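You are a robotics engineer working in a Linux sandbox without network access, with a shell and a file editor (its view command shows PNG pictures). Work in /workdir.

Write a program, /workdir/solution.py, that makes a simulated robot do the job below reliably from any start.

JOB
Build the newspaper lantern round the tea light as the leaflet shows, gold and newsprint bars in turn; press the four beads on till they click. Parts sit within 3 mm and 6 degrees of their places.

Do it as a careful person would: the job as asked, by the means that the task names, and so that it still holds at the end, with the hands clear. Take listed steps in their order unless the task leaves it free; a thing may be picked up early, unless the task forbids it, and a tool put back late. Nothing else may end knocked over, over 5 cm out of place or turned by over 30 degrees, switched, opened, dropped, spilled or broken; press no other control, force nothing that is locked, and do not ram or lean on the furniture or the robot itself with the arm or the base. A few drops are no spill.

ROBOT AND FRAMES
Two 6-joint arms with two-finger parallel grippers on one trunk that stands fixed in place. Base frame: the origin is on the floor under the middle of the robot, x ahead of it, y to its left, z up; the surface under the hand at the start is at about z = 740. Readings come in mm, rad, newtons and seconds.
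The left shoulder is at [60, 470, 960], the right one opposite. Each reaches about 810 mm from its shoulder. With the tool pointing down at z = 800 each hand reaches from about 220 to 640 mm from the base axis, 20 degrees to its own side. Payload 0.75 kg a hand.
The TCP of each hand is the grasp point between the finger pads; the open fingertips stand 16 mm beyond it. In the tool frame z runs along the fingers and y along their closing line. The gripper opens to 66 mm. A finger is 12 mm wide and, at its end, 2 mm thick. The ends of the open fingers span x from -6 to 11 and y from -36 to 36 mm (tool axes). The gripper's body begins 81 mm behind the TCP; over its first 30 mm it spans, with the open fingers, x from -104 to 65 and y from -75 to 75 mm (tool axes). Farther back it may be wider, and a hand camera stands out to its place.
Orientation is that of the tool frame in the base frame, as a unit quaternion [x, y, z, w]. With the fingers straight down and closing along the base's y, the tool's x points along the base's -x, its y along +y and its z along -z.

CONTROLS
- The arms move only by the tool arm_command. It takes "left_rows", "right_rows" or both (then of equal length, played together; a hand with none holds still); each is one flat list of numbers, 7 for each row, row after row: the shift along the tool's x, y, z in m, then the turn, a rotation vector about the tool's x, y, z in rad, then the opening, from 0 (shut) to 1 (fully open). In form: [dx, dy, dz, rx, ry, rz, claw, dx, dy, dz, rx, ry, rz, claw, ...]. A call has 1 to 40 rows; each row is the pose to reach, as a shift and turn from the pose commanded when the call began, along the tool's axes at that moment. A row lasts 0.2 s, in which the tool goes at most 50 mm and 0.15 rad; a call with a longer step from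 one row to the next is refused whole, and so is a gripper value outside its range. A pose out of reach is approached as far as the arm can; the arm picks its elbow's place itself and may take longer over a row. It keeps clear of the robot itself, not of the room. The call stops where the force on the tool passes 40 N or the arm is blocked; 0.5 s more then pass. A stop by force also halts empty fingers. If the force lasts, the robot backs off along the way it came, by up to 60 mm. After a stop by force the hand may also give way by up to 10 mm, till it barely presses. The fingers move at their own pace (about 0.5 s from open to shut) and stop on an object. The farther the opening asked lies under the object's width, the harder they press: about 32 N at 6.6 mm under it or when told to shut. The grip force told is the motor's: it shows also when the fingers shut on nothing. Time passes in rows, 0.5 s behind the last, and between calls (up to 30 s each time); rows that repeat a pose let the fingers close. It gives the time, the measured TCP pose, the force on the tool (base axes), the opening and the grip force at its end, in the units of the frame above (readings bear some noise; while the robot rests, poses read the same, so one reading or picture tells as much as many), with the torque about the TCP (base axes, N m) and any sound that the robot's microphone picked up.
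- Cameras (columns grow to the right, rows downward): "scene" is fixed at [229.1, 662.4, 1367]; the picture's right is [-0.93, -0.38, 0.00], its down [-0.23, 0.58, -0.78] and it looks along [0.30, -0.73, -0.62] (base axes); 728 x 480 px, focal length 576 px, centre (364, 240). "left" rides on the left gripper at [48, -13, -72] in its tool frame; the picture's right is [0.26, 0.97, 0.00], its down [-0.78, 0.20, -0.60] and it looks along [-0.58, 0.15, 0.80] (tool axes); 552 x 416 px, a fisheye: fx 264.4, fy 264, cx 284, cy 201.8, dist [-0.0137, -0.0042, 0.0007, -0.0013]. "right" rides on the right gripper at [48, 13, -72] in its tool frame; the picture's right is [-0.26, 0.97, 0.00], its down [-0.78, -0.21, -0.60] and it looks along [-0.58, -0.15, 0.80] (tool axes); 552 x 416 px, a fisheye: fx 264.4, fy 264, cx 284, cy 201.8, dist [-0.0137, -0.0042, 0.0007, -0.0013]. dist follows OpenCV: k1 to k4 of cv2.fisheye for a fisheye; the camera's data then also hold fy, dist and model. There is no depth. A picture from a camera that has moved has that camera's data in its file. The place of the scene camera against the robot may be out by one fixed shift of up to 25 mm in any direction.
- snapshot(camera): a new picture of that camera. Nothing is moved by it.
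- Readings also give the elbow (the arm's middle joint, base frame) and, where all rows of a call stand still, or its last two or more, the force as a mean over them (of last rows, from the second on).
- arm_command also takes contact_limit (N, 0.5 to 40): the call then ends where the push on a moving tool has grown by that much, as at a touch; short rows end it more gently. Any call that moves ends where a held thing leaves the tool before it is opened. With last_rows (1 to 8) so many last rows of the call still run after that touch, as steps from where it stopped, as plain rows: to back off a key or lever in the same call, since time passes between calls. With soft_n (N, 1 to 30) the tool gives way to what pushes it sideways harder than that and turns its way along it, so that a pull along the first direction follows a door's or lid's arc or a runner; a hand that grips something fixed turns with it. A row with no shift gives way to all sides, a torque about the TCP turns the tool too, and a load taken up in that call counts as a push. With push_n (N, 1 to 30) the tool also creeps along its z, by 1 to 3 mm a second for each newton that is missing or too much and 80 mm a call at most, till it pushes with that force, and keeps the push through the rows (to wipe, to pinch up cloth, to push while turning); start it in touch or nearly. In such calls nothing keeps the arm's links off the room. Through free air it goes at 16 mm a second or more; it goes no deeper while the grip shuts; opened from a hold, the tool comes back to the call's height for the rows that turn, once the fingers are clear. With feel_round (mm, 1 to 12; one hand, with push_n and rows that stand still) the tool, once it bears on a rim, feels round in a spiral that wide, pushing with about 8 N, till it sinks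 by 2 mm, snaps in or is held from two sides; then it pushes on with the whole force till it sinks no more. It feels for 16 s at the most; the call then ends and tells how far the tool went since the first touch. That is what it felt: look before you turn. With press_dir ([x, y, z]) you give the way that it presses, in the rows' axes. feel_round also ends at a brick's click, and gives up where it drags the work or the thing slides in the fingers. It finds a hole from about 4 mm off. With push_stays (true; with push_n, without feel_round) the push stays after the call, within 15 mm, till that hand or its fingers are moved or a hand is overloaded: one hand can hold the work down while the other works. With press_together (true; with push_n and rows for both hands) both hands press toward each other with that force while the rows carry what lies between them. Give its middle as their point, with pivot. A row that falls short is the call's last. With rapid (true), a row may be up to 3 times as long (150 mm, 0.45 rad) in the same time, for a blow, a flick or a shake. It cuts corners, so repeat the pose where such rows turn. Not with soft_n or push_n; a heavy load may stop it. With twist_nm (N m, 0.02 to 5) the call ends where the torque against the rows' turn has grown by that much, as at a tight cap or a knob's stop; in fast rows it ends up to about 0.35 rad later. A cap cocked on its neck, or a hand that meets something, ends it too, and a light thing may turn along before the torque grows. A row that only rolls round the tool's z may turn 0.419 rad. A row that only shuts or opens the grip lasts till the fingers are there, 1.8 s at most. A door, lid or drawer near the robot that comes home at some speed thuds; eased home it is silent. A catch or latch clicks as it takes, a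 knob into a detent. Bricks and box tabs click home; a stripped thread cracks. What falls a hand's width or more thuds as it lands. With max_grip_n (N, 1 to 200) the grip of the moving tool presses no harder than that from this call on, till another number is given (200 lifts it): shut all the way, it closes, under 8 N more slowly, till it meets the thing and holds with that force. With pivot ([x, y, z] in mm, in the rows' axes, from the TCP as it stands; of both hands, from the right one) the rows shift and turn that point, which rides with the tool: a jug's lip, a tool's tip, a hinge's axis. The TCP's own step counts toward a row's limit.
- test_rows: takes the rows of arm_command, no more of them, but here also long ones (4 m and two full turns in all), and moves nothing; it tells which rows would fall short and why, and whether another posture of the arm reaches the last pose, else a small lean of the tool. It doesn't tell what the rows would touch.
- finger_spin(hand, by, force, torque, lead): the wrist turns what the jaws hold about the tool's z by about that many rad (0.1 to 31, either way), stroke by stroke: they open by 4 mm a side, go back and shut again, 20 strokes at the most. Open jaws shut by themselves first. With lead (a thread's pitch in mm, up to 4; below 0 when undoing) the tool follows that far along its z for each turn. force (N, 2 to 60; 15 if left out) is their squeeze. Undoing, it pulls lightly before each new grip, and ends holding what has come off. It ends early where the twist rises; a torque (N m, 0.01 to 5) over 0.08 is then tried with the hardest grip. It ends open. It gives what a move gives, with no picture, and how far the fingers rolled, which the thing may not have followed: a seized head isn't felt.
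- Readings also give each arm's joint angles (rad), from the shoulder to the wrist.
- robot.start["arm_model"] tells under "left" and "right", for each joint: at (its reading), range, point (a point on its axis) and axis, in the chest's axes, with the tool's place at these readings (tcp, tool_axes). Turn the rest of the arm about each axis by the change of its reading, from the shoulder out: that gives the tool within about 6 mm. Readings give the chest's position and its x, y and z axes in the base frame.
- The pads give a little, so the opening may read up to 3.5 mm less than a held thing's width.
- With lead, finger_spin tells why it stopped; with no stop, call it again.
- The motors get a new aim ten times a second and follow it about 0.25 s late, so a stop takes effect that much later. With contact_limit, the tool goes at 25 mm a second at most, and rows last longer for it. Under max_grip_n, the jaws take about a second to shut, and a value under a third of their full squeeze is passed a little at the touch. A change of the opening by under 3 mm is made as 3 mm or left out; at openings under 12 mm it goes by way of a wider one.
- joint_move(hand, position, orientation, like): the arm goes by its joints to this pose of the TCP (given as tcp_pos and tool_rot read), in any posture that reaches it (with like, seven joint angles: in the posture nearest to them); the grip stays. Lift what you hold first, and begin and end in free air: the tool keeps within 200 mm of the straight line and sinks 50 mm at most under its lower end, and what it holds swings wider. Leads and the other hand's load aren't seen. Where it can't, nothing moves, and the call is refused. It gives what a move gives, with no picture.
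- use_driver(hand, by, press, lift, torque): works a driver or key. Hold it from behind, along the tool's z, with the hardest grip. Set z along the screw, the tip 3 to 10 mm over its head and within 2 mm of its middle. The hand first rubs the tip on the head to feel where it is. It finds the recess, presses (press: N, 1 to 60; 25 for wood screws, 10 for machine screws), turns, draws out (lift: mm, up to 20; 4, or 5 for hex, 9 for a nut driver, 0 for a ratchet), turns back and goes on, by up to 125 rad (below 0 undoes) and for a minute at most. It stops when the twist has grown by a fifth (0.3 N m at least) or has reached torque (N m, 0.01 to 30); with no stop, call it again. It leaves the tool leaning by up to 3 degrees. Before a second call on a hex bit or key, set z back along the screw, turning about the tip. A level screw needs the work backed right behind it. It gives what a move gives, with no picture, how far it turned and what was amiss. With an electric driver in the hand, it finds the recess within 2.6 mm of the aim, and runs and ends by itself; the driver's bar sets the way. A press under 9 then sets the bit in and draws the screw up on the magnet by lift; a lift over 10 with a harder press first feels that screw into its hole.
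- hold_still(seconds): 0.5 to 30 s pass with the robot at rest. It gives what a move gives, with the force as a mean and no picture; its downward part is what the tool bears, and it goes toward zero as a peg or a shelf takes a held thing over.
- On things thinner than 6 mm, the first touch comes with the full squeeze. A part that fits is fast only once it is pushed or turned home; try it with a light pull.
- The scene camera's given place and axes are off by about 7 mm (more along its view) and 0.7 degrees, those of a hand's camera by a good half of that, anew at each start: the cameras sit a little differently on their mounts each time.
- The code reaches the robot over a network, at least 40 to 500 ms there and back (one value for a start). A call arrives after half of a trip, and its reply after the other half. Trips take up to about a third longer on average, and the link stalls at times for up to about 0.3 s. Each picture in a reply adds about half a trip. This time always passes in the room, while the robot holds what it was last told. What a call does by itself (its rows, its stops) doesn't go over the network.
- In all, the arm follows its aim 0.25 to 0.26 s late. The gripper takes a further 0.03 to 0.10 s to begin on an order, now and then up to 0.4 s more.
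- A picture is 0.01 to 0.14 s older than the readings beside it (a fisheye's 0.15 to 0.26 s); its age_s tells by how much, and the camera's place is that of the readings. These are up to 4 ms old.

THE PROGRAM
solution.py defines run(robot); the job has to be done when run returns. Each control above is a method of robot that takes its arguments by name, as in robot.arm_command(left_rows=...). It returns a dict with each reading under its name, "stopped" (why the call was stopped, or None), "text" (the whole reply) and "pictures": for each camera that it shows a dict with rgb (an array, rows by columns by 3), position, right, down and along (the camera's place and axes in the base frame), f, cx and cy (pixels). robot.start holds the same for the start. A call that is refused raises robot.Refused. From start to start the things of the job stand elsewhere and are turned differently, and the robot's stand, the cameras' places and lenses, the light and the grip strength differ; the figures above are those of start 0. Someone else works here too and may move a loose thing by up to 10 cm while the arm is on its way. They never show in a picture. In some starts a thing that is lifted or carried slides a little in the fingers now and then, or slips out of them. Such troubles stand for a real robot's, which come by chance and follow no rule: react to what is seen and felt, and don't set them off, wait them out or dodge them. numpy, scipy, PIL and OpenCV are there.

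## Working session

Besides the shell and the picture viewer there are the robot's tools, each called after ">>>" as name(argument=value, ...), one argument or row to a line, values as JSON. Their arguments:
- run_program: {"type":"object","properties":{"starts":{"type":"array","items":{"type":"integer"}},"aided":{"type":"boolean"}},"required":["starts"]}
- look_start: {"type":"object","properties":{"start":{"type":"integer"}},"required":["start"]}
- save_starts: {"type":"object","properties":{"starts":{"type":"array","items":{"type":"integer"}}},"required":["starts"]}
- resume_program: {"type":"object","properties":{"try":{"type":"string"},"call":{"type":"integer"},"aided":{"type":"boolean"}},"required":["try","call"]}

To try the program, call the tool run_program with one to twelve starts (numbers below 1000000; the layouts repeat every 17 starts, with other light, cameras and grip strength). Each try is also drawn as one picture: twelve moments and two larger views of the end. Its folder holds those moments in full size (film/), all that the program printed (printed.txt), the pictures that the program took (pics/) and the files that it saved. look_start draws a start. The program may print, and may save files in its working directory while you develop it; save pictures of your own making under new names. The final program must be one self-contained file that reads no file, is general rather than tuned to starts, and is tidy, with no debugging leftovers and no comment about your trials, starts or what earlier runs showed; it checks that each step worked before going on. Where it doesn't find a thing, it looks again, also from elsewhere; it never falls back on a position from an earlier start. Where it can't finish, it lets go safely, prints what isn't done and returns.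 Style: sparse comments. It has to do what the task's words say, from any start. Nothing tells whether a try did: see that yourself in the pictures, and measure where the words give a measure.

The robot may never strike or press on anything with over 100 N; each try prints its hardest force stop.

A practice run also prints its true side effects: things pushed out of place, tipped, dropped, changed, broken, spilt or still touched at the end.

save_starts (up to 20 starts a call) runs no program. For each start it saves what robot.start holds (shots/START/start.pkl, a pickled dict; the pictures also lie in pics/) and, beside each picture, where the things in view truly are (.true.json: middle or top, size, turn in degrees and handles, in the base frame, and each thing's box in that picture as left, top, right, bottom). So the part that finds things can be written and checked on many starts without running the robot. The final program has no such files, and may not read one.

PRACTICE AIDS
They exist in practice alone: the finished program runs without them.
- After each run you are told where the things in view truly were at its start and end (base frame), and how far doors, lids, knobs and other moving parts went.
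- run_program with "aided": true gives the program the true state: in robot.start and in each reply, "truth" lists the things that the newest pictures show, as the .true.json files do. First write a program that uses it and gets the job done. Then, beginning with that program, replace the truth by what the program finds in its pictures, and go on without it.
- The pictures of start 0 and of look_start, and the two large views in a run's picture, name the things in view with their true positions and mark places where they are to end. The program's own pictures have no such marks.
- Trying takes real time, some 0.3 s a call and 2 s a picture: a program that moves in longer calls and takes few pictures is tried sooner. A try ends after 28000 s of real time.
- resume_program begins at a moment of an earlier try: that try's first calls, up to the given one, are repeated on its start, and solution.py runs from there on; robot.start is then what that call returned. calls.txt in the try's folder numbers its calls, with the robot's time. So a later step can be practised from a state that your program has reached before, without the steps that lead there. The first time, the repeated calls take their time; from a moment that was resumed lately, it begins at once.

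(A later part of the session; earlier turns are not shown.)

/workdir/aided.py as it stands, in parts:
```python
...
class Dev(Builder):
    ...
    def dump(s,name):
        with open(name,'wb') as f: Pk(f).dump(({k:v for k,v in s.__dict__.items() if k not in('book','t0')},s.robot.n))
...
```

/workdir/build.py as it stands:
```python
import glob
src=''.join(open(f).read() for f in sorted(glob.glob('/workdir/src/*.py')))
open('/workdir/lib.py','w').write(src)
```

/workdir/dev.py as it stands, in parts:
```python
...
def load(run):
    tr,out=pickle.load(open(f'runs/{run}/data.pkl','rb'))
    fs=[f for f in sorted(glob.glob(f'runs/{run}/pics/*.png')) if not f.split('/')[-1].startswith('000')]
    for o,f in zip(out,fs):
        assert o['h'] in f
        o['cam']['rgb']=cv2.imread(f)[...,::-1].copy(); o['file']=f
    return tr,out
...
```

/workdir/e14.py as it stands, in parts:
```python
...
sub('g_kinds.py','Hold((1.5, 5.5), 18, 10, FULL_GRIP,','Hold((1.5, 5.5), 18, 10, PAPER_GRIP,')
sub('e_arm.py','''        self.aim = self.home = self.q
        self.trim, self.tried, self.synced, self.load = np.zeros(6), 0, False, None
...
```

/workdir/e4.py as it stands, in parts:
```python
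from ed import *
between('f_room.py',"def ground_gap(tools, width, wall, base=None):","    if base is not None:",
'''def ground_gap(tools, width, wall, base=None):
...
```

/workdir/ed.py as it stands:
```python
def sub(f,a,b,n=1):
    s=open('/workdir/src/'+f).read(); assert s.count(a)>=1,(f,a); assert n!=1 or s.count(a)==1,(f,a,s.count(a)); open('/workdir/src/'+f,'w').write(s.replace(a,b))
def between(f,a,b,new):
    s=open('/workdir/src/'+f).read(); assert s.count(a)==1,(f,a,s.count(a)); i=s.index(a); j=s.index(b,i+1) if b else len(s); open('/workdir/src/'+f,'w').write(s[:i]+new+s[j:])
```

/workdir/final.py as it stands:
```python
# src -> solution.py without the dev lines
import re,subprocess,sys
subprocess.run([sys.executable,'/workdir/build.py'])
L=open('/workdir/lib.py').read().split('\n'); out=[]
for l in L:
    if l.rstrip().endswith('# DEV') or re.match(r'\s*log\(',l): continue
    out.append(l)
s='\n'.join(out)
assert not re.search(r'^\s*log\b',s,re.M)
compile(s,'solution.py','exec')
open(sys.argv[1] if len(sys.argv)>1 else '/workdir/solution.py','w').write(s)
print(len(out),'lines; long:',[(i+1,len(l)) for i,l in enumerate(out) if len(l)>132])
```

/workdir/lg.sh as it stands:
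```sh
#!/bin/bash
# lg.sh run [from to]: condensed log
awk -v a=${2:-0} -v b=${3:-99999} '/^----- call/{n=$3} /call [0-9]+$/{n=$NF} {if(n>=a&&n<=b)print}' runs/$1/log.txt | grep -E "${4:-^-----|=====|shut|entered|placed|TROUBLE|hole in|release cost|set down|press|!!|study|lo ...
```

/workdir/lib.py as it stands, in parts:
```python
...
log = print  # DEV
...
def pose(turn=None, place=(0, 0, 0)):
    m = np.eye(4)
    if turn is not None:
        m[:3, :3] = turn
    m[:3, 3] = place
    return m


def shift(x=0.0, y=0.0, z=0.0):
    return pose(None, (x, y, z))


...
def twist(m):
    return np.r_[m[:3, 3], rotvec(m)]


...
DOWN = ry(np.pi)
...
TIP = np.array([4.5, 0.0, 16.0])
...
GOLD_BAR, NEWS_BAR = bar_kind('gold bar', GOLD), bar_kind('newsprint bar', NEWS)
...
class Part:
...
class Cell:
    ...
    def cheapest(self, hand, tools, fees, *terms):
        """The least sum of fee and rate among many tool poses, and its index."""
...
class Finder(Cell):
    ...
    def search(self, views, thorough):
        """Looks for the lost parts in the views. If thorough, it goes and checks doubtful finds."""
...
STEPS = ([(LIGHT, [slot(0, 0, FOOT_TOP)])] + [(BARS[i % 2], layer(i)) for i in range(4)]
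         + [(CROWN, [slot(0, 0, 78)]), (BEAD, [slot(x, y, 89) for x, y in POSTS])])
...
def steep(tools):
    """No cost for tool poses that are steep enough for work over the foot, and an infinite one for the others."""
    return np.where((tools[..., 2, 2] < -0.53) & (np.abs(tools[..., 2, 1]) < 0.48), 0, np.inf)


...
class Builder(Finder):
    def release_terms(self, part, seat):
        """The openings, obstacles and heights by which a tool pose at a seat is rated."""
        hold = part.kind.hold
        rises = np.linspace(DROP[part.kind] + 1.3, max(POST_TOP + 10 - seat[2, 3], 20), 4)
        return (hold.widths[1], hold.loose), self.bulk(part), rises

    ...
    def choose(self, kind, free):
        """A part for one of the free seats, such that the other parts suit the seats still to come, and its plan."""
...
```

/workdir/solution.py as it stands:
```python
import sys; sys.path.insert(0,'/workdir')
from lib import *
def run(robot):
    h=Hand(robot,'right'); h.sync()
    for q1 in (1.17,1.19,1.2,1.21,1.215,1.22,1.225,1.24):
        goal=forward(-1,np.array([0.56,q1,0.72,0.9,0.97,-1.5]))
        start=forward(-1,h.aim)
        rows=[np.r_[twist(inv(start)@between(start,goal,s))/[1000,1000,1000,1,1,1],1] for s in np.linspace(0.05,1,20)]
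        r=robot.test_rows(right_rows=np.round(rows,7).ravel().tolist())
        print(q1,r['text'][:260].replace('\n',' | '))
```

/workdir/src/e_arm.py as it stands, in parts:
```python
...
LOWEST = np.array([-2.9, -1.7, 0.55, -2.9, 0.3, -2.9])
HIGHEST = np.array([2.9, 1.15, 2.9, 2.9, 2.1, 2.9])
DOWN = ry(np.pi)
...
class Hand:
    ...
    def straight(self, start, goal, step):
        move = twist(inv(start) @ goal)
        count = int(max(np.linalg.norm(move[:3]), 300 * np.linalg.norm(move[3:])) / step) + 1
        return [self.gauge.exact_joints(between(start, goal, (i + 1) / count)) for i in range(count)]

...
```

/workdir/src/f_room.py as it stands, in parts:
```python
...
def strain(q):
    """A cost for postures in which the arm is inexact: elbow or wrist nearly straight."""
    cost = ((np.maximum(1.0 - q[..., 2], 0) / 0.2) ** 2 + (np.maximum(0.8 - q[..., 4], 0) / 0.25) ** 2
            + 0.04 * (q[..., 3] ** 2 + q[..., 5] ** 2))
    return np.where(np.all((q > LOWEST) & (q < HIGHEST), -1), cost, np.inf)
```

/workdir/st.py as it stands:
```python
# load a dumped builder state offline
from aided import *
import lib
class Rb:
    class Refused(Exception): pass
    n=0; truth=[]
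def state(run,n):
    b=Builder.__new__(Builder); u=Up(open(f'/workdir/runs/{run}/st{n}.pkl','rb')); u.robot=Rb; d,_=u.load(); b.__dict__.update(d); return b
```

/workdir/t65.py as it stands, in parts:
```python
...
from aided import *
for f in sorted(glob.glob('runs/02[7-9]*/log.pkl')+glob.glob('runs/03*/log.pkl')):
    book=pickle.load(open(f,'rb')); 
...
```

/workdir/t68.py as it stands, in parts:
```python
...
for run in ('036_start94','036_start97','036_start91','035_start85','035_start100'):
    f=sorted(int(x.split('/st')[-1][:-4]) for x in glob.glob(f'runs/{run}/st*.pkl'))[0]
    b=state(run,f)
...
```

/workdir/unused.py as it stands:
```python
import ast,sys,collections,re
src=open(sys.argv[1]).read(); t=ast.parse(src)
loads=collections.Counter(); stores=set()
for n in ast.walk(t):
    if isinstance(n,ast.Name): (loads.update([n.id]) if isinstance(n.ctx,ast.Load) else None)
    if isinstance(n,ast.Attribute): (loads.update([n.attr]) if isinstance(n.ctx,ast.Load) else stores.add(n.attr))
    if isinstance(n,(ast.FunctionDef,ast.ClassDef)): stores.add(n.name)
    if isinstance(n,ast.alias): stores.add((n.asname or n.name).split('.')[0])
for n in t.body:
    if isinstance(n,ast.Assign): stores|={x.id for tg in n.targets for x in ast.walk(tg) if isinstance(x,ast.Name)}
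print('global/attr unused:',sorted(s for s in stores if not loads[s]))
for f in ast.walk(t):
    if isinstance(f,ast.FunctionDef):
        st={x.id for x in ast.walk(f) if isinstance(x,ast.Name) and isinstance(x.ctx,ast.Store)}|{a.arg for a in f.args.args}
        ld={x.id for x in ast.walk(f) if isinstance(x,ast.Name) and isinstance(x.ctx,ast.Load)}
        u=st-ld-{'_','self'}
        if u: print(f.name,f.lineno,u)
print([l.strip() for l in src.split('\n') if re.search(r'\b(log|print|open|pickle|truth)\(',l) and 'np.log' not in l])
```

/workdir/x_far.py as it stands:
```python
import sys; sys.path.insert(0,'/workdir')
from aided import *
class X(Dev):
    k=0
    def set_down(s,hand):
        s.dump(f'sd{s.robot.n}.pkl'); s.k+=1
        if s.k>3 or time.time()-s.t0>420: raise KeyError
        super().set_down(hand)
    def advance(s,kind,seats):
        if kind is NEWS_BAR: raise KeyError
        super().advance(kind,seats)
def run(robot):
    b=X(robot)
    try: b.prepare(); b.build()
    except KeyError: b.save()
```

```bash
cd /workdir && python - <<'EOF'
from ed import *
sub('e_arm.py',"HIGHEST = np.array([2.9, 1.15,","HIGHEST = np.array([2.9, 1.215,")
sub('f_room.py','''    """A cost for postures in which the arm is inexact: elbow or wrist nearly straight."""''','''    """A cost for postures in which the arm is inexact: elbow or wrist nearly straight, shoulder near its stop."""''')
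sub('f_room.py',"""            + 0.04 * (q[..., 3] ** 2 + q[..., 5] ** 2))""","""            + (np.maximum(q[..., 1] - 1.15, 0) / 0.05) ** 2 + 0.04 * (q[..., 3] ** 2 + q[..., 5] ** 2))""")
EOF
python build.py
cat > t72.py <<'EOF'
from st import *
import glob,re,os
G=[]
for d in sorted(glob.glob('runs/03[3-7]_*')+glob.glob('runs/045_*')):
    ns=sorted(int(re.search(r'st(\d+)',os.path.basename(f)).group(1)) for f in glob.glob(d+'/st*.pkl'))
    if not ns: continue
    try: b=state(os.path.basename(d),ns[-1])
    except Exception as e: print(d,'skip',repr(e)[:50]); continue
    S=pickle.load(open(d+'/log.pkl','rb'))[-1]['S']
    if S is None: continue
    G.append((d,S,[h.gauge for h in b.hands]))
    print(d,S[:2,3],*[h.gauge.errors[6:12]*57 for h in b.hands])
pickle.dump(G,open('gauges.pkl','wb'))
EOF
python t72.py
```

```text
runs/034_start72 [508. -10.] [ 0.17  0.19  0.03 -0.58 -1.12  0.55] [-0.23 -0.31 -0.24  2.55 -1.78  0.66]
runs/034_start73 [458. -60.] [-0.86  0.1  -0.02  2.15 -2.25 -4.18] [-0.53  0.1  -0.15  3.37 -1.93  3.45]
runs/034_start76 [458. -10.] [ 0.37  0.25 -0.14 -2.2  -0.04 -0.85] [ 0.29  0.01 -0.38 -2.32  0.49 -1.94]
runs/034_start79 [458. -60.] [-0.05 -0.2  -0.59 -0.01  0.28  0.43] [ 0.38  0.25 -0.31 -2.21  0.33  0.78]
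runs/035_start100 [508. -10.] [ 0.74 -0.54  0.44 -2.44  1.1   0.94] [ 0.16  0.01  0.07 -1.85  1.01 -0.75]
runs/035_start101 [508. -10.] [ 0.49  0.13  0.36 -4.43  0.52  0.5 ] [ 0.67  0.18 -0.34 -0.87  1.51  2.05]
runs/035_start85 [508. -10.] [ 0.44 -0.15 -0.04 -2.68  1.24 -0.21] [-0.13  0.07 -0.43  0.92  3.27 -1.98]
runs/035_start95 [ 408. -110.] [-0.67 -0.03 -0.12  1.5   0.09 -2.18] [ 0.66  0.11 -0.2  -4.61 -1.33  3.13]
runs/036_start91 [458. -60.] [ 0.02  0.   -0.45  1.9  -0.64  4.65] [-1.38 -0.26 -0.58  6.58 -1.03  1.82]
runs/036_start94 [458. -60.] [-0.06  0.18  0.04  0.76 -1.87 -0.83] [-0.7   0.04 -0.84  1.31  0.94 -2.13]
runs/036_start96 [458. -60.] [ 0.04 -0.27 -0.61 -0.01  0.29  0.48] [ 0.47  0.12 -0.23 -2.22  0.36  0.8 ]
runs/036_start97 [458. -10.] [-0.15  0.02  0.15  0.94 -1.   -0.71] [ 0.3  -0.26 -0.12  0.58  1.85  2.78]
runs/037_start103 [458. -60.] [ 0.13  0.23  0.09 -0.15 -0.85  0.87] [ 0.04  0.22  0.14  1.92 -2.03  0.84]
runs/037_start104 [508. -10.] [-0.05 -0.29  0.36  0.62  1.09  0.73] [ 0.22 -0.47 -0.67 -4.45  0.08 -3.12]
runs/037_start110 [458. -10.] [ 0.33  0.07  0.06 -2.21 -0.04 -0.85] [ 0.23  0.08 -0.5  -2.29  0.52 -2.  ]
runs/037_start114 [458. -10.] [-0.14 -0.01  0.15  0.92 -0.95 -0.56] [ 0.39 -0.23 -0.17  0.6   1.87  2.86]
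runs/045_start200 [508. -10.] [-0.56 -0.19  0.32  2.78 -0.58  1.38] [ 0.28  0.19 -0.48 -0.73 -1.03  0.97]
runs/045_start208 [508. -10.] [-0.02  0.1  -0.   -0.74 -1.16  0.37] [-0.29 -0.1  -0.34  2.45 -1.79  0.82]
```

```bash
cd /workdir && cat > t73.py <<'EOF'
from st import *
import copy
G=pickle.load(open('gauges.pkl','rb'))
b=state('045_start208',74); b.foot=pose()
feet=sorted({tuple(S[:2,3]) for _,S,_ in G}|{(408.,-60.),(508.,-60.)})
for foot in feet:
    rows=[]
    for d,S,gs in G[::1]:
        for h,g in zip(b.hands,gs):
            h.gauge=copy.deepcopy(g); h.gauge.site=shift(foot[0]-S[0,3],foot[1]-S[1,3],0)@g.site
        b.parts=[]; row=[]
        for kind,seats in STEPS:
            for seat in seats:
                p=Part(kind); hold=kind.hold
                tools=(seat@kind.turns)[:,None]@hold.grips
                row.append(min(b.cheapest(h,tools,hold.fees+steep(tools),*b.release_terms(p,seat))[0] for h in b.hands))
            for seat in seats:
                p=Part(kind); p.place=seat; b.parts.append(p)
        rows.append(row)
    rows=np.array(rows); print(foot,'\n  median',np.median(rows,0).round(1),'\n  max   ',rows.max(0).round(1),flush=True)
EOF
time python t73.py
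```

```text
(np.float64(408.0), np.float64(-110.0)) 
  median [0.1 0.  0.  0.  0.  0.  0.  0.  0.  0.  0.  0.  0.  0. ] 
  max    [0.1 0.  0.  0.  0.  0.  0.  0.  0.  0.  0.  0.  0.  0. ]
(408.0, -60.0) 
  median [0.1 0.2 0.  0.1 0.  0.1 0.  0.1 0.  0.  0.  0.  0.  0.2] 
  max    [0.1 0.3 0.  0.3 0.  0.1 0.  0.2 0.  0.  0.  0.  0.  0.2]
(np.float64(458.0), np.float64(-60.0)) 
  median [0.2 0.9 0.  0.8 0.  0.4 0.  0.5 0.  0.  0.  0.  0.  0.5] 
  max    [0.2 1.2 0.  1.2 0.  0.7 0.  0.5 0.  0.1 0.  0.1 0.1 0.5]
(np.float64(458.0), np.float64(-10.0)) 
  median [0.6 1.7 0.3 0.6 0.2 1.7 0.1 0.3 0.1 0.3 0.  0.  0.2 0.5] 
  max    [0.7 1.9 0.5 0.7 0.4 1.9 0.2 0.4 0.2 0.6 0.  0.  0.2 0.5]
(508.0, -60.0) 
  median [0.6 2.1 0.3 1.8 0.2 2.1 0.1 1.1 0.1 0.4 0.  0.2 0.2 1. ] 
  max    [0.7 2.5 0.5 2.  0.4 2.5 0.2 1.3 0.2 0.5 0.  0.2 0.4 1.1]
(np.float64(508.0), np.float64(-10.0)) 
  median [1.4 4.2 1.1 1.5 1.1 4.1 0.7 0.8 0.5 1.2 0.1 0.2 0.5 1. ] 
  max    [1.5 6.  1.2 1.7 1.2 5.2 1.  1.  0.6 1.5 0.2 0.2 0.7 1. ]
real	5m0.943s
user	6m5.121s
sys	0m18.597s
```

```bash
cd /workdir && cat > t74.py <<'EOF'
from st import *
for run,n in (('045_start208',74),('045_start200',91)):
    b=state(run,n)
    free=[s for s in STEPS[1][1] if not any(p.seat is s for p in b.parts)]
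    part,plan=b.choose(GOLD_BAR,free)
    print(run,twist(part.place),plan[0],plan[1].name,GOLD_BAR.holds.index(plan[2]),twist(plan[3]@shift(*TIP)@pose(DOWN)))
EOF
python t74.py
```

```text
045_start208 [103.2  -26.     7.    -0.     0.     1.41] 10.021594667392705 right 2 [-42.     0.    -1.73  -0.84   0.13   2.72]
045_start200 [ -85.7  -103.2     7.     -0.      0.      3.03] 5.351664665679442 right 0 [ 0.    0.   -1.48  1.22 -0.    2.89]
```

```bash
cd /workdir && sed -i 's/time.time()-s.t0>420/time.time()-s.t0>1000/' x_far.py && cp x_far.py solution.py
```

```text
(no output)
```

>>> run_program(
  starts=[208,200],
  aided=true,
)

```text
start 208: the program ran to its end; ended at 247 s after 123 calls; force stops 0; side effects: none; picture: runs/047_start208/film.png
truly, at the start (base frame, mm): battery tea light middle [499.0, -173.0, 770.0], turned -10.0 degrees; gold bar middle [611.0, -37.0, 759.0], turned 81.0 degrees; gold bar middle [413.0, -215.0, 759.0], turned 0.0 degrees; newsprint bar middle [385.0, 95.0, 759.0], turned 159.0 degrees; newsprint bar middle [394.0, -4.0, 759.0], turned -92.0 degrees; gold bar middle [413.0, 195.0, 759.0], turned 0.0 degrees; gold bar middle [390.0, -166.0, 759.0], turned 178.0 degrees; newsprint bar middle [395.0, 273.0, 757.0], turned 13.0 degrees; newsprint bar middle [518.0, -287.0, 758.0], turned -72.0 degrees; bangle crown middle [558.0, 165.0, 756.0], turned -82.0 degrees; top bead middle [623.0, -284.0, 760.0], turned -38.0 degrees; top bead middle [571.0, -148.0, 760.0], turned 36.0 degrees; top bead middle [351.0, -48.0, 760.0], turned 136.0 degrees; top bead middle [626.0, -125.0, 760.0], turned 145.0 degrees; lantern foot middle [508.0, -10.0, 797.0], turned -90.0 degrees; blue work board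 middle [488.0, -10.0, 751.0], turned -90.0 degrees
truly, at the end (base frame, mm): battery tea light middle [508.0, -11.0, 788.0], turned -72.0 degrees; gold bar middle [438.0, -109.0, 759.0], turned -12.0 degrees; gold bar middle [413.0, -215.0, 759.0], turned 0.0 degrees; newsprint bar middle [385.0, 95.0, 759.0], turned 159.0 degrees; newsprint bar middle [394.0, -4.0, 759.0], turned -92.0 degrees; gold bar middle [467.0, -10.0, 777.0], turned 90.0 degrees; gold bar middle [551.0, -11.0, 777.0], turned -90.0 degrees; newsprint bar middle [395.0, 273.0, 757.0], turned 14.0 degrees; newsprint bar middle [518.0, -287.0, 758.0], turned -72.0 degrees; bangle crown middle [558.0, 165.0, 756.0], turned -82.0 degrees; top bead middle [623.0, -284.0, 760.0], turned -38.0 degrees; top bead middle [571.0, -148.0, 760.0], turned 36.0 degrees; top bead middle [351.0, -48.0, 760.0], turned 135.0 degrees; top bead middle [626.0, -125.0, 760.0], turned 145.0 degrees; lantern foot middle [508.0, -10.0, 797.0], turned -90.0 degrees; blue work board middle [488.0, -10.0, 751.0], turned -90.0 degrees

start 200: the program ran to its end; ended at 248 s after 122 calls; force stops 0; side effects: none; picture: runs/047_start200/film.png
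truly, at the start (base frame, mm): battery tea light middle [483.0, -274.0, 770.0], turned -103.0 degrees; gold bar middle [413.0, 95.0, 759.0], turned 0.0 degrees; gold bar middle [450.0, -203.0, 759.0], turned -178.0 degrees; newsprint bar middle [573.0, 107.0, 759.0], turned -163.0 degrees; newsprint bar middle [579.0, -214.0, 759.0], turned 81.0 degrees; gold bar middle [389.0, 166.0, 759.0], turned -152.0 degrees; gold bar middle [423.0, -113.0, 759.0], turned 173.0 degrees; newsprint bar middle [403.0, 276.0, 756.0], turned 29.0 degrees; newsprint bar middle [578.0, -314.0, 750.0], turned 179.0 degrees; bangle crown middle [573.0, 251.0, 756.0], turned -111.0 degrees; top bead middle [560.0, -117.0, 760.0], turned -35.0 degrees; top bead middle [433.0, -275.0, 760.0], turned 47.0 degrees; top bead middle [416.0, -12.0, 760.0], turned -97.0 degrees; top bead middle [381.0, -240.0, 760.0], turned 74.0 degrees; lantern foot middle [508.0, -10.0, 797.0], turned -90.0 degrees; blue work board middle [488.0, -10.0, 751.0], turned -90.0 degrees
truly, at the end (base frame, mm): battery tea light middle [508.0, -9.0, 788.0], turned 123.0 degrees; gold bar middle [413.0, 95.0, 759.0], turned 0.0 degrees; gold bar middle [450.0, -203.0, 759.0], turned -178.0 degrees; newsprint bar middle [573.0, 107.0, 759.0], turned -163.0 degrees; newsprint bar middle [579.0, -214.0, 759.0], turned 81.0 degrees; gold bar middle [467.0, -9.0, 777.0], turned -90.0 degrees; gold bar middle [551.0, -9.0, 777.0], turned -90.0 degrees; newsprint bar middle [403.0, 276.0, 756.0], turned 29.0 degrees; newsprint bar middle [578.0, -314.0, 750.0], turned 179.0 degrees; bangle crown middle [573.0, 251.0, 756.0], turned -111.0 degrees; top bead middle [560.0, -117.0, 760.0], turned -35.0 degrees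; top bead middle [433.0, -275.0, 760.0], turned 47.0 degrees; top bead middle [416.0, -12.0, 760.0], turned -97.0 degrees; top bead middle [381.0, -240.0, 760.0], turned 74.0 degrees; lantern foot middle [509.0, -9.0, 797.0], turned -90.0 degrees; blue work board middle [488.0, -10.0, 751.0], turned -90.0 degrees
```

```bash
cd /workdir && ./lg.sh 047_start208 74; ./lg.sh 047_start200 88; python final.py && python unused.py solution.py; mkdir -p old/final3 && cp -r src solution.py old/final3/; diff old/final2/solution.py solution.py
```

```text
 shut 17.8 [ 0.26 -1.13 0.27 -0.07 0.48 -0.12]
 release cost inf True
 set down 7.6 [ -70. -100. 7.39 -0. -0.01 -0.22]
 lose TRUE [-70. -99. 7.] yaw -12 tilt 0
TROUBLE a gold bar was set down
----- call 95 sim 183 real 455
 study gold bar 1.43 [-120. -156.8 7. 0. 0. -0.03]
===== gold bar 6.8 right 0 [-120. -156.8 7. 0. 0. -0.03] [ 0. 0. -1.48 0. -0.8 0. ]
 shut 4.8 [-0.67 -0.35 0.32 -0.17 0.04 -0.6 ]
 release cost 4.0 True
 entered 0.62 63.74 73.0
----- call 121 sim 246 real 616
 placed 1.56 1.06
 entered 0.97 61.79 73.0
----- call 94 sim 193 real 445
 placed 0.54 0.17
----- call 96 sim 193 real 452
===== gold bar 5.3 right 0 [ -85.7 -104. 7. -0. 0. 3.03] [ 0. 0. -1.48 1.22 -0. 2.89]
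 shut 4.8 [ 0.56 -1.41 1.39 -0.06 -0.08 -0.55]
 release cost 2.8 True
 entered 1.39 62.62 73.0
----- call 120 sim 247 real 573
 placed 1.9 0.83
1989 lines; long: []
global/attr unused: ['__init__', 'run']
outline 182 {'step'}
['# Looks of each stuff against the blue board: log(R/G), log(B/G), log(G).', 'print(f\'Stopped because {trouble}. Not in place: {", ".join(missing)}.\')']
458c458
< HIGHEST = np.array([2.9, 1.15, 2.9, 2.9, 2.1, 2.9])
---
> HIGHEST = np.array([2.9, 1.215, 2.9, 2.9, 2.1, 2.9])
804c804
<     """A cost for postures in which the arm is inexact: elbow or wrist nearly straight."""
---
>     """A cost for postures in which the arm is inexact: elbow or wrist nearly straight, shoulder near its stop."""
806c806
<             + 0.04 * (q[..., 3] ** 2 + q[..., 5] ** 2))
---
>             + (np.maximum(q[..., 1] - 1.15, 0) / 0.05) ** 2 + 0.04 * (q[..., 3] ** 2 + q[..., 5] ** 2))
```

>>> run_program(
  starts=[212,213,214,215],
)

```text
start 212: the program ran to its end; ended at 1506 s after 675 calls; force stops 0; side effects: none; picture: runs/048_start212/film.png
truly, at the start (base frame, mm): battery tea light middle [568.0, -209.0, 770.0], turned -47.0 degrees; gold bar middle [363.0, 95.0, 759.0], turned 0.0 degrees; gold bar middle [363.0, -215.0, 759.0], turned 0.0 degrees; newsprint bar middle [381.0, 156.0, 759.0], turned -173.0 degrees; newsprint bar middle [363.0, -165.0, 759.0], turned 0.0 degrees; gold bar middle [384.0, 202.0, 759.0], turned -4.0 degrees; gold bar middle [365.0, -105.0, 759.0], turned 167.0 degrees; newsprint bar middle [333.0, -9.0, 759.0], turned -46.0 degrees; newsprint bar middle [554.0, -298.0, 747.0], turned -176.0 degrees; bangle crown middle [529.0, 163.0, 756.0], turned 86.0 degrees; top bead middle [471.0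, -275.0, 760.0], turned -148.0 degrees; top bead middle [431.0, -255.0, 760.0], turned -67.0 degrees; top bead middle [372.0, -260.0, 760.0], turned -163.0 degrees; top bead middle [602.0, -43.0, 748.0], turned -30.0 degrees; lantern foot middle [458.0, -10.0, 797.0], turned -90.0 degrees; blue work board middle [438.0, -10.0, 751.0], turned -90.0 degrees
truly, at the end (base frame, mm): battery tea light middle [457.0, -11.0, 788.0], turned -36.0 degrees; gold bar middle [416.0, -10.0, 805.0], turned -90.0 degrees; gold bar middle [499.0, -11.0, 777.0], turned -90.0 degrees; newsprint bar middle [457.0, 31.0, 791.0], turned 0.0 degrees; newsprint bar middle [457.0, -52.0, 791.0], turned 180.0 degrees; gold bar middle [415.0, -10.0, 777.0], turned 90.0 degrees; gold bar middle [499.0, -11.0, 805.0], turned -90.0 degrees; newsprint bar middle [457.0, -53.0, 819.0], turned 0.0 degrees; newsprint bar middle [457.0, 33.0, 819.0], turned 0.0 degrees; bangle crown middle [458.0, -10.0, 830.0], turned 0.0 degrees; top bead middle [499.0, -52.0, 843.0], turned 144.0 degrees; top bead middle [415.0, -52.0, 843.0], turned -51.0 degrees; top bead middle [416.0, 32.0, 843.0], turned -138.0 degrees; top bead middle [500.0, 32.0, 843.0], turned 56.0 degrees; lantern foot middle [458.0, -10.0, 797.0], turned -90.0 degrees; blue work board middle [438.0, -10.0, 751.0], turned -90.0 degrees

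start 213: the program ran to its end; ended at 1062 s after 516 calls; force stops 0; side effects: none; picture: runs/048_start213/film.png
truly, at the start (base frame, mm): battery tea light middle [518.0, -170.0, 770.0], turned -90.0 degrees; gold bar middle [333.0, -50.0, 759.0], turned 128.0 degrees; gold bar middle [448.0, -266.0, 759.0], turned 179.0 degrees; newsprint bar middle [506.0, 227.0, 756.0], turned 144.0 degrees; newsprint bar middle [394.0, -175.0, 759.0], turned 1.0 degrees; gold bar middle [363.0, 145.0, 759.0], turned 0.0 degrees; gold bar middle [554.0, -72.0, 759.0], turned -83.0 degrees; newsprint bar middle [382.0, 198.0, 759.0], turned 21.0 degrees; newsprint bar middle [353.0, -361.0, 750.0], turned 3.0 degrees; bangle crown middle [484.0, 69.0, 756.0], turned -176.0 degrees; top bead middle [475.0, -160.0, 760.0], turned -12.0 degrees; top bead middle [562.0, -296.0, 760.0], turned -96.0 degrees; top bead middle [526.0, -266.0, 760.0], turned -57.0 degrees; top bead middle [575.0, -257.0, 760.0], turned 147.0 degrees; lantern foot middle [458.0, -60.0, 797.0], turned -90.0 degrees; blue work board middle [438.0, -60.0, 751.0], turned -90.0 degrees
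truly, at the end (base frame, mm): battery tea light middle [458.0, -61.0, 788.0], turned -76.0 degrees; gold bar middle [500.0, -61.0, 805.0], turned -90.0 degrees; gold bar middle [416.0, -61.0, 777.0], turned -90.0 degrees; newsprint bar middle [458.0, -19.0, 819.0], turned 0.0 degrees; newsprint bar middle [458.0, -102.0, 791.0], turned 180.0 degrees; gold bar middle [416.0, -60.0, 805.0], turned 90.0 degrees; gold bar middle [500.0, -61.0, 777.0], turned -90.0 degrees; newsprint bar middle [458.0, -19.0, 791.0], turned 180.0 degrees; newsprint bar middle [458.0, -102.0, 819.0], turned 0.0 degrees; bangle crown middle [457.0, -60.0, 830.0], turned 180.0 degrees; top bead middle [416.0, -18.0, 843.0], turned -46.0 degrees; top bead middle [500.0, -103.0, 843.0], turned -24.0 degrees; top bead middle [416.0, -102.0, 843.0], turned -45.0 degrees; top bead middle [500.0, -19.0, 843.0], turned 140.0 degrees; lantern foot middle [458.0, -60.0, 797.0], turned -90.0 degrees; blue work board middle [438.0, -60.0, 751.0], turned -90.0 degrees

start 214: the program ran to its end; ended at 1228 s after 532 calls; force stops 0; side effects: none; picture: runs/048_start214/film.png
truly, at the start (base frame, mm): battery tea light middle [491.0, -217.0, 770.0], turned 28.0 degrees; gold bar middle [302.0, 65.0, 759.0], turned -64.0 degrees; gold bar middle [313.0, -315.0, 759.0], turned 0.0 degrees; newsprint bar middle [300.0, -125.0, 759.0], turned 58.0 degrees; newsprint bar middle [434.0, -350.0, 759.0], turned 94.0 degrees; gold bar middle [408.0, 49.0, 759.0], turned -164.0 degrees; gold bar middle [313.0, -215.0, 759.0], turned 0.0 degrees; newsprint bar middle [329.0, 176.0, 756.0], turned 170.0 degrees; newsprint bar middle [326.0, -369.0, 759.0], turned 16.0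 degrees; bangle crown middle [458.0, 169.0, 756.0], turned -164.0 degrees; top bead middle [522.0, -366.0, 760.0], turned 168.0 degrees; top bead middle [470.0, -385.0, 760.0], turned -163.0 degrees; top bead middle [388.0, -17.0, 760.0], turned -25.0 degrees; top bead middle [430.0, -271.0, 760.0], turned 107.0 degrees; lantern foot middle [408.0, -110.0, 797.0], turned -90.0 degrees; blue work board middle [388.0, -110.0, 751.0], turned -90.0 degrees
truly, at the end (base frame, mm): battery tea light middle [407.0, -110.0, 788.0], turned 72.0 degrees; gold bar middle [450.0, -110.0, 805.0], turned -90.0 degrees; gold bar middle [450.0, -110.0, 777.0], turned 90.0 degrees; newsprint bar middle [409.0, -152.0, 819.0], turned 1.0 degrees; newsprint bar middle [409.0, -151.0, 791.0], turned 0.0 degrees; gold bar middle [366.0, -111.0, 805.0], turned 91.0 degrees; gold bar middle [367.0, -110.0, 777.0], turned 90.0 degrees; newsprint bar middle [408.0, -68.0, 819.0], turned 1.0 degrees; newsprint bar middle [408.0, -68.0, 791.0], turned 1.0 degrees; bangle crown middle [408.0, -110.0, 830.0], turned -89.0 degrees; top bead middle [450.0, -68.0, 843.0], turned -92.0 degrees; top bead middle [366.0, -68.0, 843.0], turned -125.0 degrees; top bead middle [450.0, -152.0, 843.0], turned 84.0 degrees; top bead middle [366.0, -152.0, 843.0], turned 66.0 degrees; lantern foot middle [408.0, -110.0, 797.0], turned -90.0 degrees; blue work board middle [388.0, -110.0, 751.0], turned -90.0 degrees

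start 215: the program ran to its end; ended at 1250 s after 583 calls; force stops 0; side effects: none; picture: runs/048_start215/film.png
truly, at the start (base frame, mm): battery tea light middle [334.0, -115.0, 770.0], turned -108.0 degrees; gold bar middle [330.0, -4.0, 759.0], turned 26.0 degrees; gold bar middle [579.0, -355.0, 756.0], turned 101.0 degrees; newsprint bar middle [363.0, 95.0, 759.0], turned 0.0 degrees; newsprint bar middle [363.0, -215.0, 759.0], turned 0.0 degrees; gold bar middle [363.0, 145.0, 759.0], turned 0.0 degrees; gold bar middle [513.0, -161.0, 759.0], turned -173.0 degrees; newsprint bar middle [562.0, -77.0, 759.0], turned -113.0 degrees; newsprint bar middle [330.0, -334.0, 758.0], turned 76.0 degrees; bangle crown middle [540.0, 92.0, 756.0], turned 174.0 degrees; top bead middle [615.0, -240.0, 748.0], turned 168.0 degrees; top bead middle [418.0, -320.0, 760.0], turned 130.0 degrees; top bead middle [286.0, -129.0, 748.0], turned -110.0 degrees; top bead middle [409.0, -153.0, 760.0], turned 86.0 degrees; lantern foot middle [458.0, -60.0, 797.0], turned -90.0 degrees; blue work board middle [438.0, -60.0, 751.0], turned -90.0 degrees
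truly, at the end (base frame, mm): battery tea light middle [458.0, -59.0, 788.0], turned -47.0 degrees; gold bar middle [416.0, -59.0, 777.0], turned 90.0 degrees; gold bar middle [500.0, -60.0, 777.0], turned 90.0 degrees; newsprint bar middle [457.0, -17.0, 791.0], turned -180.0 degrees; newsprint bar middle [458.0, -101.0, 791.0], turned 0.0 degrees; gold bar middle [415.0, -59.0, 805.0], turned 90.0 degrees; gold bar middle [499.0, -59.0, 805.0], turned -90.0 degrees; newsprint bar middle [457.0, -101.0, 819.0], turned -180.0 degrees; newsprint bar middle [457.0, -18.0, 819.0], turned -180.0 degrees; bangle crown middle [457.0, -59.0, 830.0], turned 180.0 degrees; top bead middle [499.0, -17.0, 843.0], turned 3.0 degrees; top bead middle [415.0, -102.0, 843.0], turned 157.0 degrees; top bead middle [415.0, -18.0, 843.0], turned 175.0 degrees; top bead middle [499.0, -101.0, 843.0], turned 6.0 degrees; lantern foot middle [457.0, -60.0, 797.0], turned -90.0 degrees; blue work board middle [438.0, -60.0, 751.0], turned -90.0 degrees
```

```bash
cd /workdir && wc -c runs/048_*/printed.txt
```

```text
0 runs/048_start212/printed.txt
0 runs/048_start213/printed.txt
0 runs/048_start214/printed.txt
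0 runs/048_start215/printed.txt
0 total
```

View /workdir/runs/048_start212/film.png

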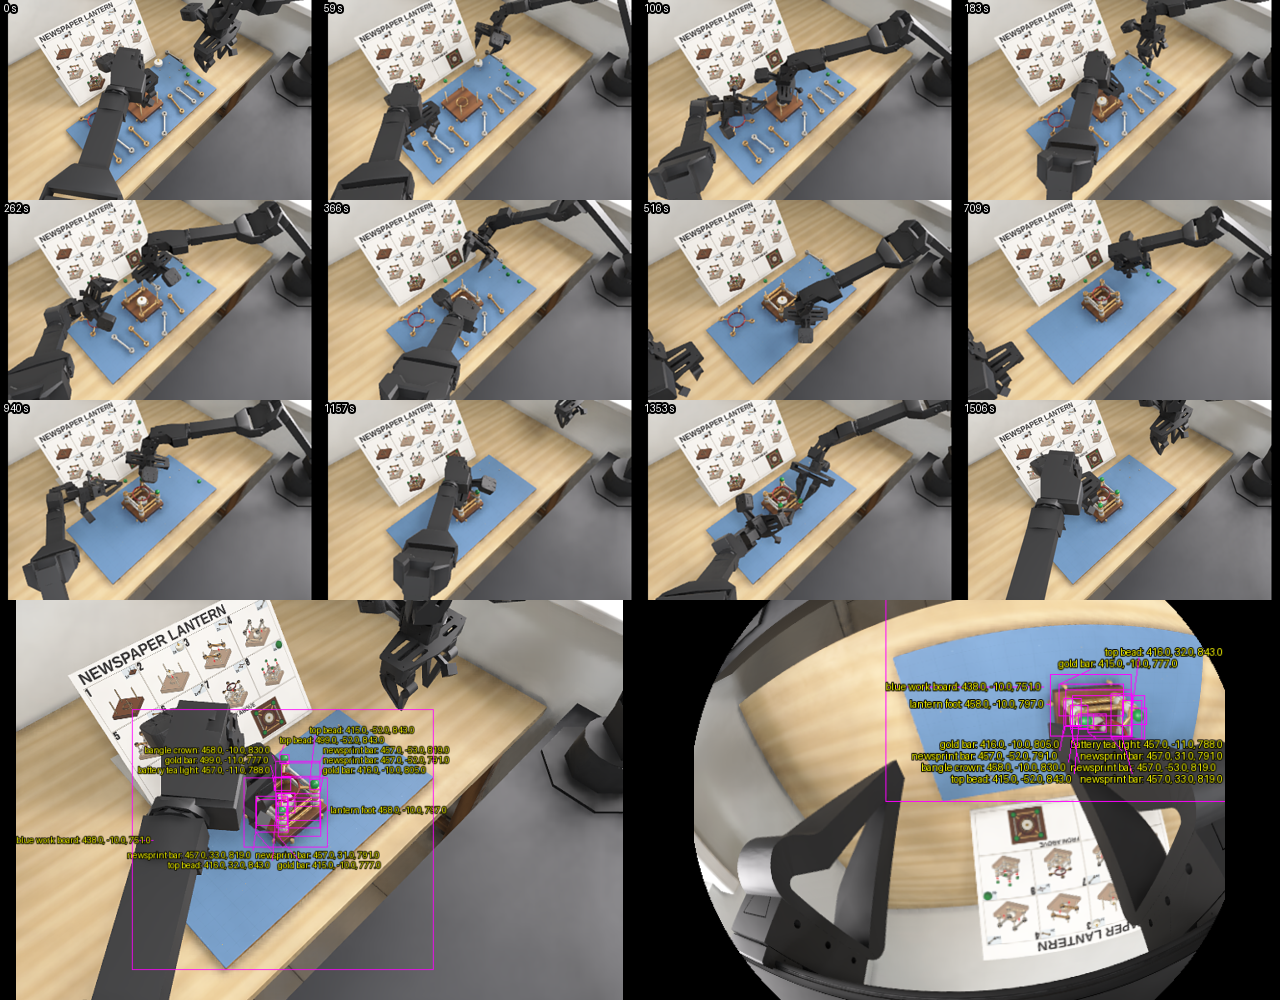

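>>> run_program(
  starts=[216,217,218,219],
)

```text
start 216: the program ran to its end; ended at 1306 s after 540 calls; force stops 0; side effects: none; picture: runs/049_start216/film.png
truly, at the start (base frame, mm): battery tea light middle [377.0, 84.0, 770.0], turned -82.0 degrees; gold bar middle [373.0, -27.0, 759.0], turned 93.0 degrees; gold bar middle [307.0, -264.0, 758.0], turned 94.0 degrees; newsprint bar middle [549.0, -21.0, 759.0], turned 81.0 degrees; newsprint bar middle [488.0, -164.0, 759.0], turned 56.0 degrees; gold bar middle [356.0, 264.0, 758.0], turned 142.0 degrees; gold bar middle [329.0, -50.0, 759.0], turned 85.0 degrees; newsprint bar middle [517.0, 284.0, 750.0], turned 179.0 degrees; newsprint bar middle [413.0, -299.0, 756.0], turned -122.0 degrees; bangle crown middle [496.0, 141.0, 756.0], turned 6.0 degrees; top bead middle [494.0, -302.0, 748.0], turned -29.0 degrees; top bead middle [354.0, -300.0, 748.0], turned 116.0 degrees; top bead middle [399.0, -127.0, 760.0], turned -123.0 degrees; top bead middle [548.0, -286.0, 760.0], turned -104.0 degrees; lantern foot middle [458.0, -10.0, 797.0], turned -90.0 degrees; blue work board middle [438.0, -10.0, 751.0], turned -90.0 degrees
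truly, at the end (base frame, mm): battery tea light middle [457.0, -10.0, 788.0], turned -22.0 degrees; gold bar middle [416.0, -10.0, 777.0], turned -90.0 degrees; gold bar middle [500.0, -10.0, 805.0], turned -90.0 degrees; newsprint bar middle [457.0, 32.0, 791.0], turned 0.0 degrees; newsprint bar middle [458.0, -52.0, 791.0], turned 0.0 degrees; gold bar middle [416.0, -10.0, 805.0], turned -90.0 degrees; gold bar middle [500.0, -10.0, 777.0], turned -90.0 degrees; newsprint bar middle [458.0, 32.0, 819.0], turned 0.0 degrees; newsprint bar middle [459.0, -51.0, 819.0], turned 0.0 degrees; bangle crown middle [459.0, -9.0, 830.0], turned 90.0 degrees; top bead middle [416.0, -52.0, 843.0], turned -67.0 degrees; top bead middle [500.0, 32.0, 843.0], turned 36.0 degrees; top bead middle [500.0, -52.0, 843.0], turned 144.0 degrees; top bead middle [416.0, 32.0, 843.0], turned -39.0 degrees; lantern foot middle [458.0, -10.0, 797.0], turned -90.0 degrees; blue work board middle [438.0, -10.0, 751.0], turned -90.0 degrees

start 217: the program ran to its end; ended at 1479 s after 565 calls; force stops 0; side effects: none; picture: runs/049_start217/film.png
truly, at the start (base frame, mm): battery tea light middle [483.0, -274.0, 770.0], turned -103.0 degrees; gold bar middle [413.0, 95.0, 759.0], turned 0.0 degrees; gold bar middle [450.0, -203.0, 759.0], turned -178.0 degrees; newsprint bar middle [573.0, 107.0, 759.0], turned -163.0 degrees; newsprint bar middle [579.0, -214.0, 759.0], turned 81.0 degrees; gold bar middle [389.0, 166.0, 759.0], turned -152.0 degrees; gold bar middle [423.0, -113.0, 759.0], turned 173.0 degrees; newsprint bar middle [403.0, 276.0, 756.0], turned 29.0 degrees; newsprint bar middle [578.0, -314.0, 750.0], turned 179.0 degrees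; bangle crown middle [573.0, 251.0, 756.0], turned -111.0 degrees; top bead middle [560.0, -117.0, 760.0], turned -35.0 degrees; top bead middle [433.0, -275.0, 760.0], turned 47.0 degrees; top bead middle [416.0, -12.0, 760.0], turned -97.0 degrees; top bead middle [381.0, -240.0, 760.0], turned 74.0 degrees; lantern foot middle [508.0, -10.0, 797.0], turned -90.0 degrees; blue work board middle [488.0, -10.0, 751.0], turned -90.0 degrees
truly, at the end (base frame, mm): battery tea light middle [508.0, -11.0, 788.0], turned 53.0 degrees; gold bar middle [466.0, -10.0, 805.0], turned -90.0 degrees; gold bar middle [550.0, -11.0, 805.0], turned -90.0 degrees; newsprint bar middle [508.0, 32.0, 819.0], turned 179.0 degrees; newsprint bar middle [507.0, -53.0, 819.0], turned 0.0 degrees; gold bar middle [467.0, -10.0, 777.0], turned -90.0 degrees; gold bar middle [550.0, -11.0, 777.0], turned -90.0 degrees; newsprint bar middle [509.0, 31.0, 791.0], turned 180.0 degrees; newsprint bar middle [508.0, -53.0, 791.0], turned 0.0 degrees; bangle crown middle [508.0, -10.0, 830.0], turned -91.0 degrees; top bead middle [550.0, -53.0, 843.0], turned -69.0 degrees; top bead middle [466.0, -52.0, 843.0], turned -45.0 degrees; top bead middle [551.0, 31.0, 843.0], turned -101.0 degrees; top bead middle [467.0, 32.0, 843.0], turned -107.0 degrees; lantern foot middle [508.0, -10.0, 797.0], turned -90.0 degrees; blue work board middle [488.0, -10.0, 751.0], turned -90.0 degrees

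start 218: the program ran to its end; ended at 1261 s after 560 calls; force stops 0; side effects: none; picture: runs/049_start218/film.png
truly, at the start (base frame, mm): battery tea light middle [560.0, -98.0, 770.0], turned 133.0 degrees; gold bar middle [322.0, -31.0, 759.0], turned 100.0 degrees; gold bar middle [363.0, -265.0, 759.0], turned 0.0 degrees; newsprint bar middle [363.0, 95.0, 759.0], turned 0.0 degrees; newsprint bar middle [331.0, -116.0, 759.0], turned -178.0 degrees; gold bar middle [363.0, 145.0, 759.0], turned 0.0 degrees; gold bar middle [363.0, -165.0, 759.0], turned 0.0 degrees; newsprint bar middle [375.0, 230.0, 756.0], turned 95.0 degrees; newsprint bar middle [346.0, -214.0, 759.0], turned 176.0 degrees; bangle crown middle [538.0, -213.0, 756.0], turned 98.0 degrees; top bead middle [448.0, -274.0, 760.0], turned 1.0 degrees; top bead middle [368.0, -54.0, 760.0], turned -62.0 degrees; top bead middle [415.0, -325.0, 760.0], turned -83.0 degrees; top bead middle [368.0, -332.0, 760.0], turned 73.0 degrees; lantern foot middle [458.0, -60.0, 797.0], turned -90.0 degrees; blue work board middle [438.0, -60.0, 751.0], turned -90.0 degrees
truly, at the end (base frame, mm): battery tea light middle [457.0, -59.0, 788.0], turned 179.0 degrees; gold bar middle [500.0, -59.0, 805.0], turned 90.0 degrees; gold bar middle [499.0, -59.0, 777.0], turned -90.0 degrees; newsprint bar middle [458.0, -19.0, 819.0], turned 0.0 degrees; newsprint bar middle [457.0, -101.0, 791.0], turned -180.0 degrees; gold bar middle [416.0, -60.0, 805.0], turned 90.0 degrees; gold bar middle [416.0, -60.0, 777.0], turned 90.0 degrees; newsprint bar middle [457.0, -17.0, 791.0], turned 0.0 degrees; newsprint bar middle [458.0, -102.0, 819.0], turned -180.0 degrees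; bangle crown middle [458.0, -60.0, 830.0], turned 90.0 degrees; top bead middle [500.0, -102.0, 843.0], turned -5.0 degrees; top bead middle [416.0, -18.0, 843.0], turned -27.0 degrees; top bead middle [416.0, -102.0, 843.0], turned -64.0 degrees; top bead middle [500.0, -18.0, 843.0], turned -140.0 degrees; lantern foot middle [458.0, -60.0, 797.0], turned -90.0 degrees; blue work board middle [438.0, -60.0, 751.0], turned -90.0 degrees

start 219: the program ran to its end; ended at 1134 s after 516 calls; force stops 0; side effects: none; picture: runs/049_start219/film.png
truly, at the start (base frame, mm): battery tea light middle [605.0, -219.0, 770.0], turned 12.0 degrees; gold bar middle [413.0, 95.0, 759.0], turned 0.0 degrees; gold bar middle [413.0, -215.0, 759.0], turned 0.0 degrees; newsprint bar middle [420.0, 151.0, 759.0], turned 9.0 degrees; newsprint bar middle [412.0, -37.0, 759.0], turned 87.0 degrees; gold bar middle [413.0, 195.0, 759.0], turned 0.0 degrees; gold bar middle [419.0, -144.0, 759.0], turned -174.0 degrees; newsprint bar middle [413.0, 245.0, 759.0], turned 0.0 degrees; newsprint bar middle [413.0, -265.0, 759.0], turned 0.0 degrees; bangle crown middle [581.0, 182.0, 756.0], turned -88.0 degrees; top bead middle [618.0, -85.0, 760.0], turned -167.0 degrees; top bead middle [377.0, -77.0, 760.0], turned -100.0 degrees; top bead middle [406.0, -304.0, 748.0], turned -126.0 degrees; top bead middle [625.0, 79.0, 760.0], turned 46.0 degrees; lantern foot middle [508.0, -10.0, 797.0], turned -90.0 degrees; blue work board middle [488.0, -10.0, 751.0], turned -90.0 degrees
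truly, at the end (base frame, mm): battery tea light middle [508.0, -10.0, 788.0], turned 72.0 degrees; gold bar middle [549.0, -10.0, 805.0], turned 90.0 degrees; gold bar middle [550.0, -10.0, 777.0], turned -90.0 degrees; newsprint bar middle [507.0, 32.0, 819.0], turned -180.0 degrees; newsprint bar middle [507.0, -51.0, 819.0], turned 0.0 degrees; gold bar middle [466.0, -10.0, 777.0], turned 90.0 degrees; gold bar middle [465.0, -10.0, 805.0], turned 90.0 degrees; newsprint bar middle [507.0, 31.0, 791.0], turned -180.0 degrees; newsprint bar middle [507.0, -52.0, 791.0], turned -180.0 degrees; bangle crown middle [507.0, -10.0, 830.0], turned -90.0 degrees; top bead middle [550.0, -52.0, 843.0], turned 119.0 degrees; top bead middle [466.0, 32.0, 843.0], turned -84.0 degrees; top bead middle [466.0, -52.0, 843.0], turned -27.0 degrees; top bead middle [550.0, 32.0, 843.0], turned 43.0 degrees; lantern foot middle [508.0, -10.0, 797.0], turned -90.0 degrees; blue work board middle [488.0, -10.0, 751.0], turned -90.0 degrees
```

```bash
cd /workdir && wc -c runs/049_*/printed.txt; cmp solution.py old/final3/solution.py && echo same; grep -n -E "DEV|log\(|open\(|pickle|truth|sys\.|trial|TODO" solution.py; head -30 solution.py; grep -n "#" solution.py | grep -v -- "------" | cut -c1-170
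```

```text
0 runs/049_start216/printed.txt
0 runs/049_start217/printed.txt
0 runs/049_start218/printed.txt
0 runs/049_start219/printed.txt
0 total
same
250:# Looks of each stuff against the blue board: log(R/G), log(B/G), log(G).
302:        logs = np.log(blur(self.rgb, 0.6) + 4)
312:        self.green, self.shade = balanced @ GREENNESS, np.log(np.maximum(balanced ** 2.2 @ GREENNESS, 0) + 200) / 2.2
"""Builds the newspaper lantern: tea light, four layers of bars, crown, four beads.

The hand cameras do all the seeing: outlines of solid models are fitted to their pictures, which
tells where the parts are and how far each arm truly is from its readings. Units are mm and rad.
"""
import re
import time
from contextlib import suppress
from itertools import product
from operator import itemgetter

import cv2
import numpy as np
from scipy.ndimage import gaussian_filter1d
from scipy.optimize import linear_sum_assignment, nnls
from scipy.spatial import ConvexHull, cKDTree
from scipy.spatial.distance import cdist
from scipy.spatial.transform import Rotation

TAU = 2 * np.pi
UP = np.array([0.0, 0.0, 1.0])
first = itemgetter(0)


# ---------------------------------------------------------------- rigid motions

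def rot(vector):
    return Rotation.from_rotvec(vector).as_matrix()


250:# Looks of each stuff against the blue board: log(R/G), log(B/G), log(G).
261:# The site frame lies on the board's top under the middle of the foot, x along the board's short side.
310:        # Greenness is blind to white highlights; its shade is that of the light which falls on a green thing.
396:        # For the exact place, a mix of the channels that is blind to the shading of the inner stuff.
461:# How far the command must lead each joint against friction and sag: when it falls and when it rises.
463:LEAST_RUN = np.array([0.45, 1.3, 1.1, 0.9, 0.9, 0.9]) / 1000  # for each mm of a run-up
464:STIFFNESS = np.array([200, 200, 200, 60, 60, 20])  # N m per rad
588:        time.sleep(0.4)  # a picture is older than its readings, so the arms must have been at rest that long
674:            # Much of a small miss is chance, so the misses at one place are averaged.
788:    # Fingertips may go near the ground; the palm may not.
862:PAPER_GRIP, EYE_GRIP = 28, 18  # a harder squeeze may crush rolled paper
917:# A bead that is only just between the fingertips would shoot away from a firm grip.
1349:            # The target is to show just above the fingertips.
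1506:DROP = {kind: 3.5 if kind is BEAD else 0.5 for kind in KINDS}  # how far above its seat a part is let go
1507:PRESSES = ((0, 14), (12, 14), (0, 18), (7, 16))  # opening and force, tried in turn
1539:            # Let go half tipped, it would roll away.
1665:            # The pads have turned it flat against them.
1729:        # A hole that shows nowhere is under a pad.
1792:        # Outlines show best against the board.
1803:        # A bead that misses its post turns in the fingers, so it gets one short try.
1832:                # It has stuck on the tip of a post.
1907:        # Each joint is led by just what a straight push asks of it, so that the tips don't roll the bead.
```

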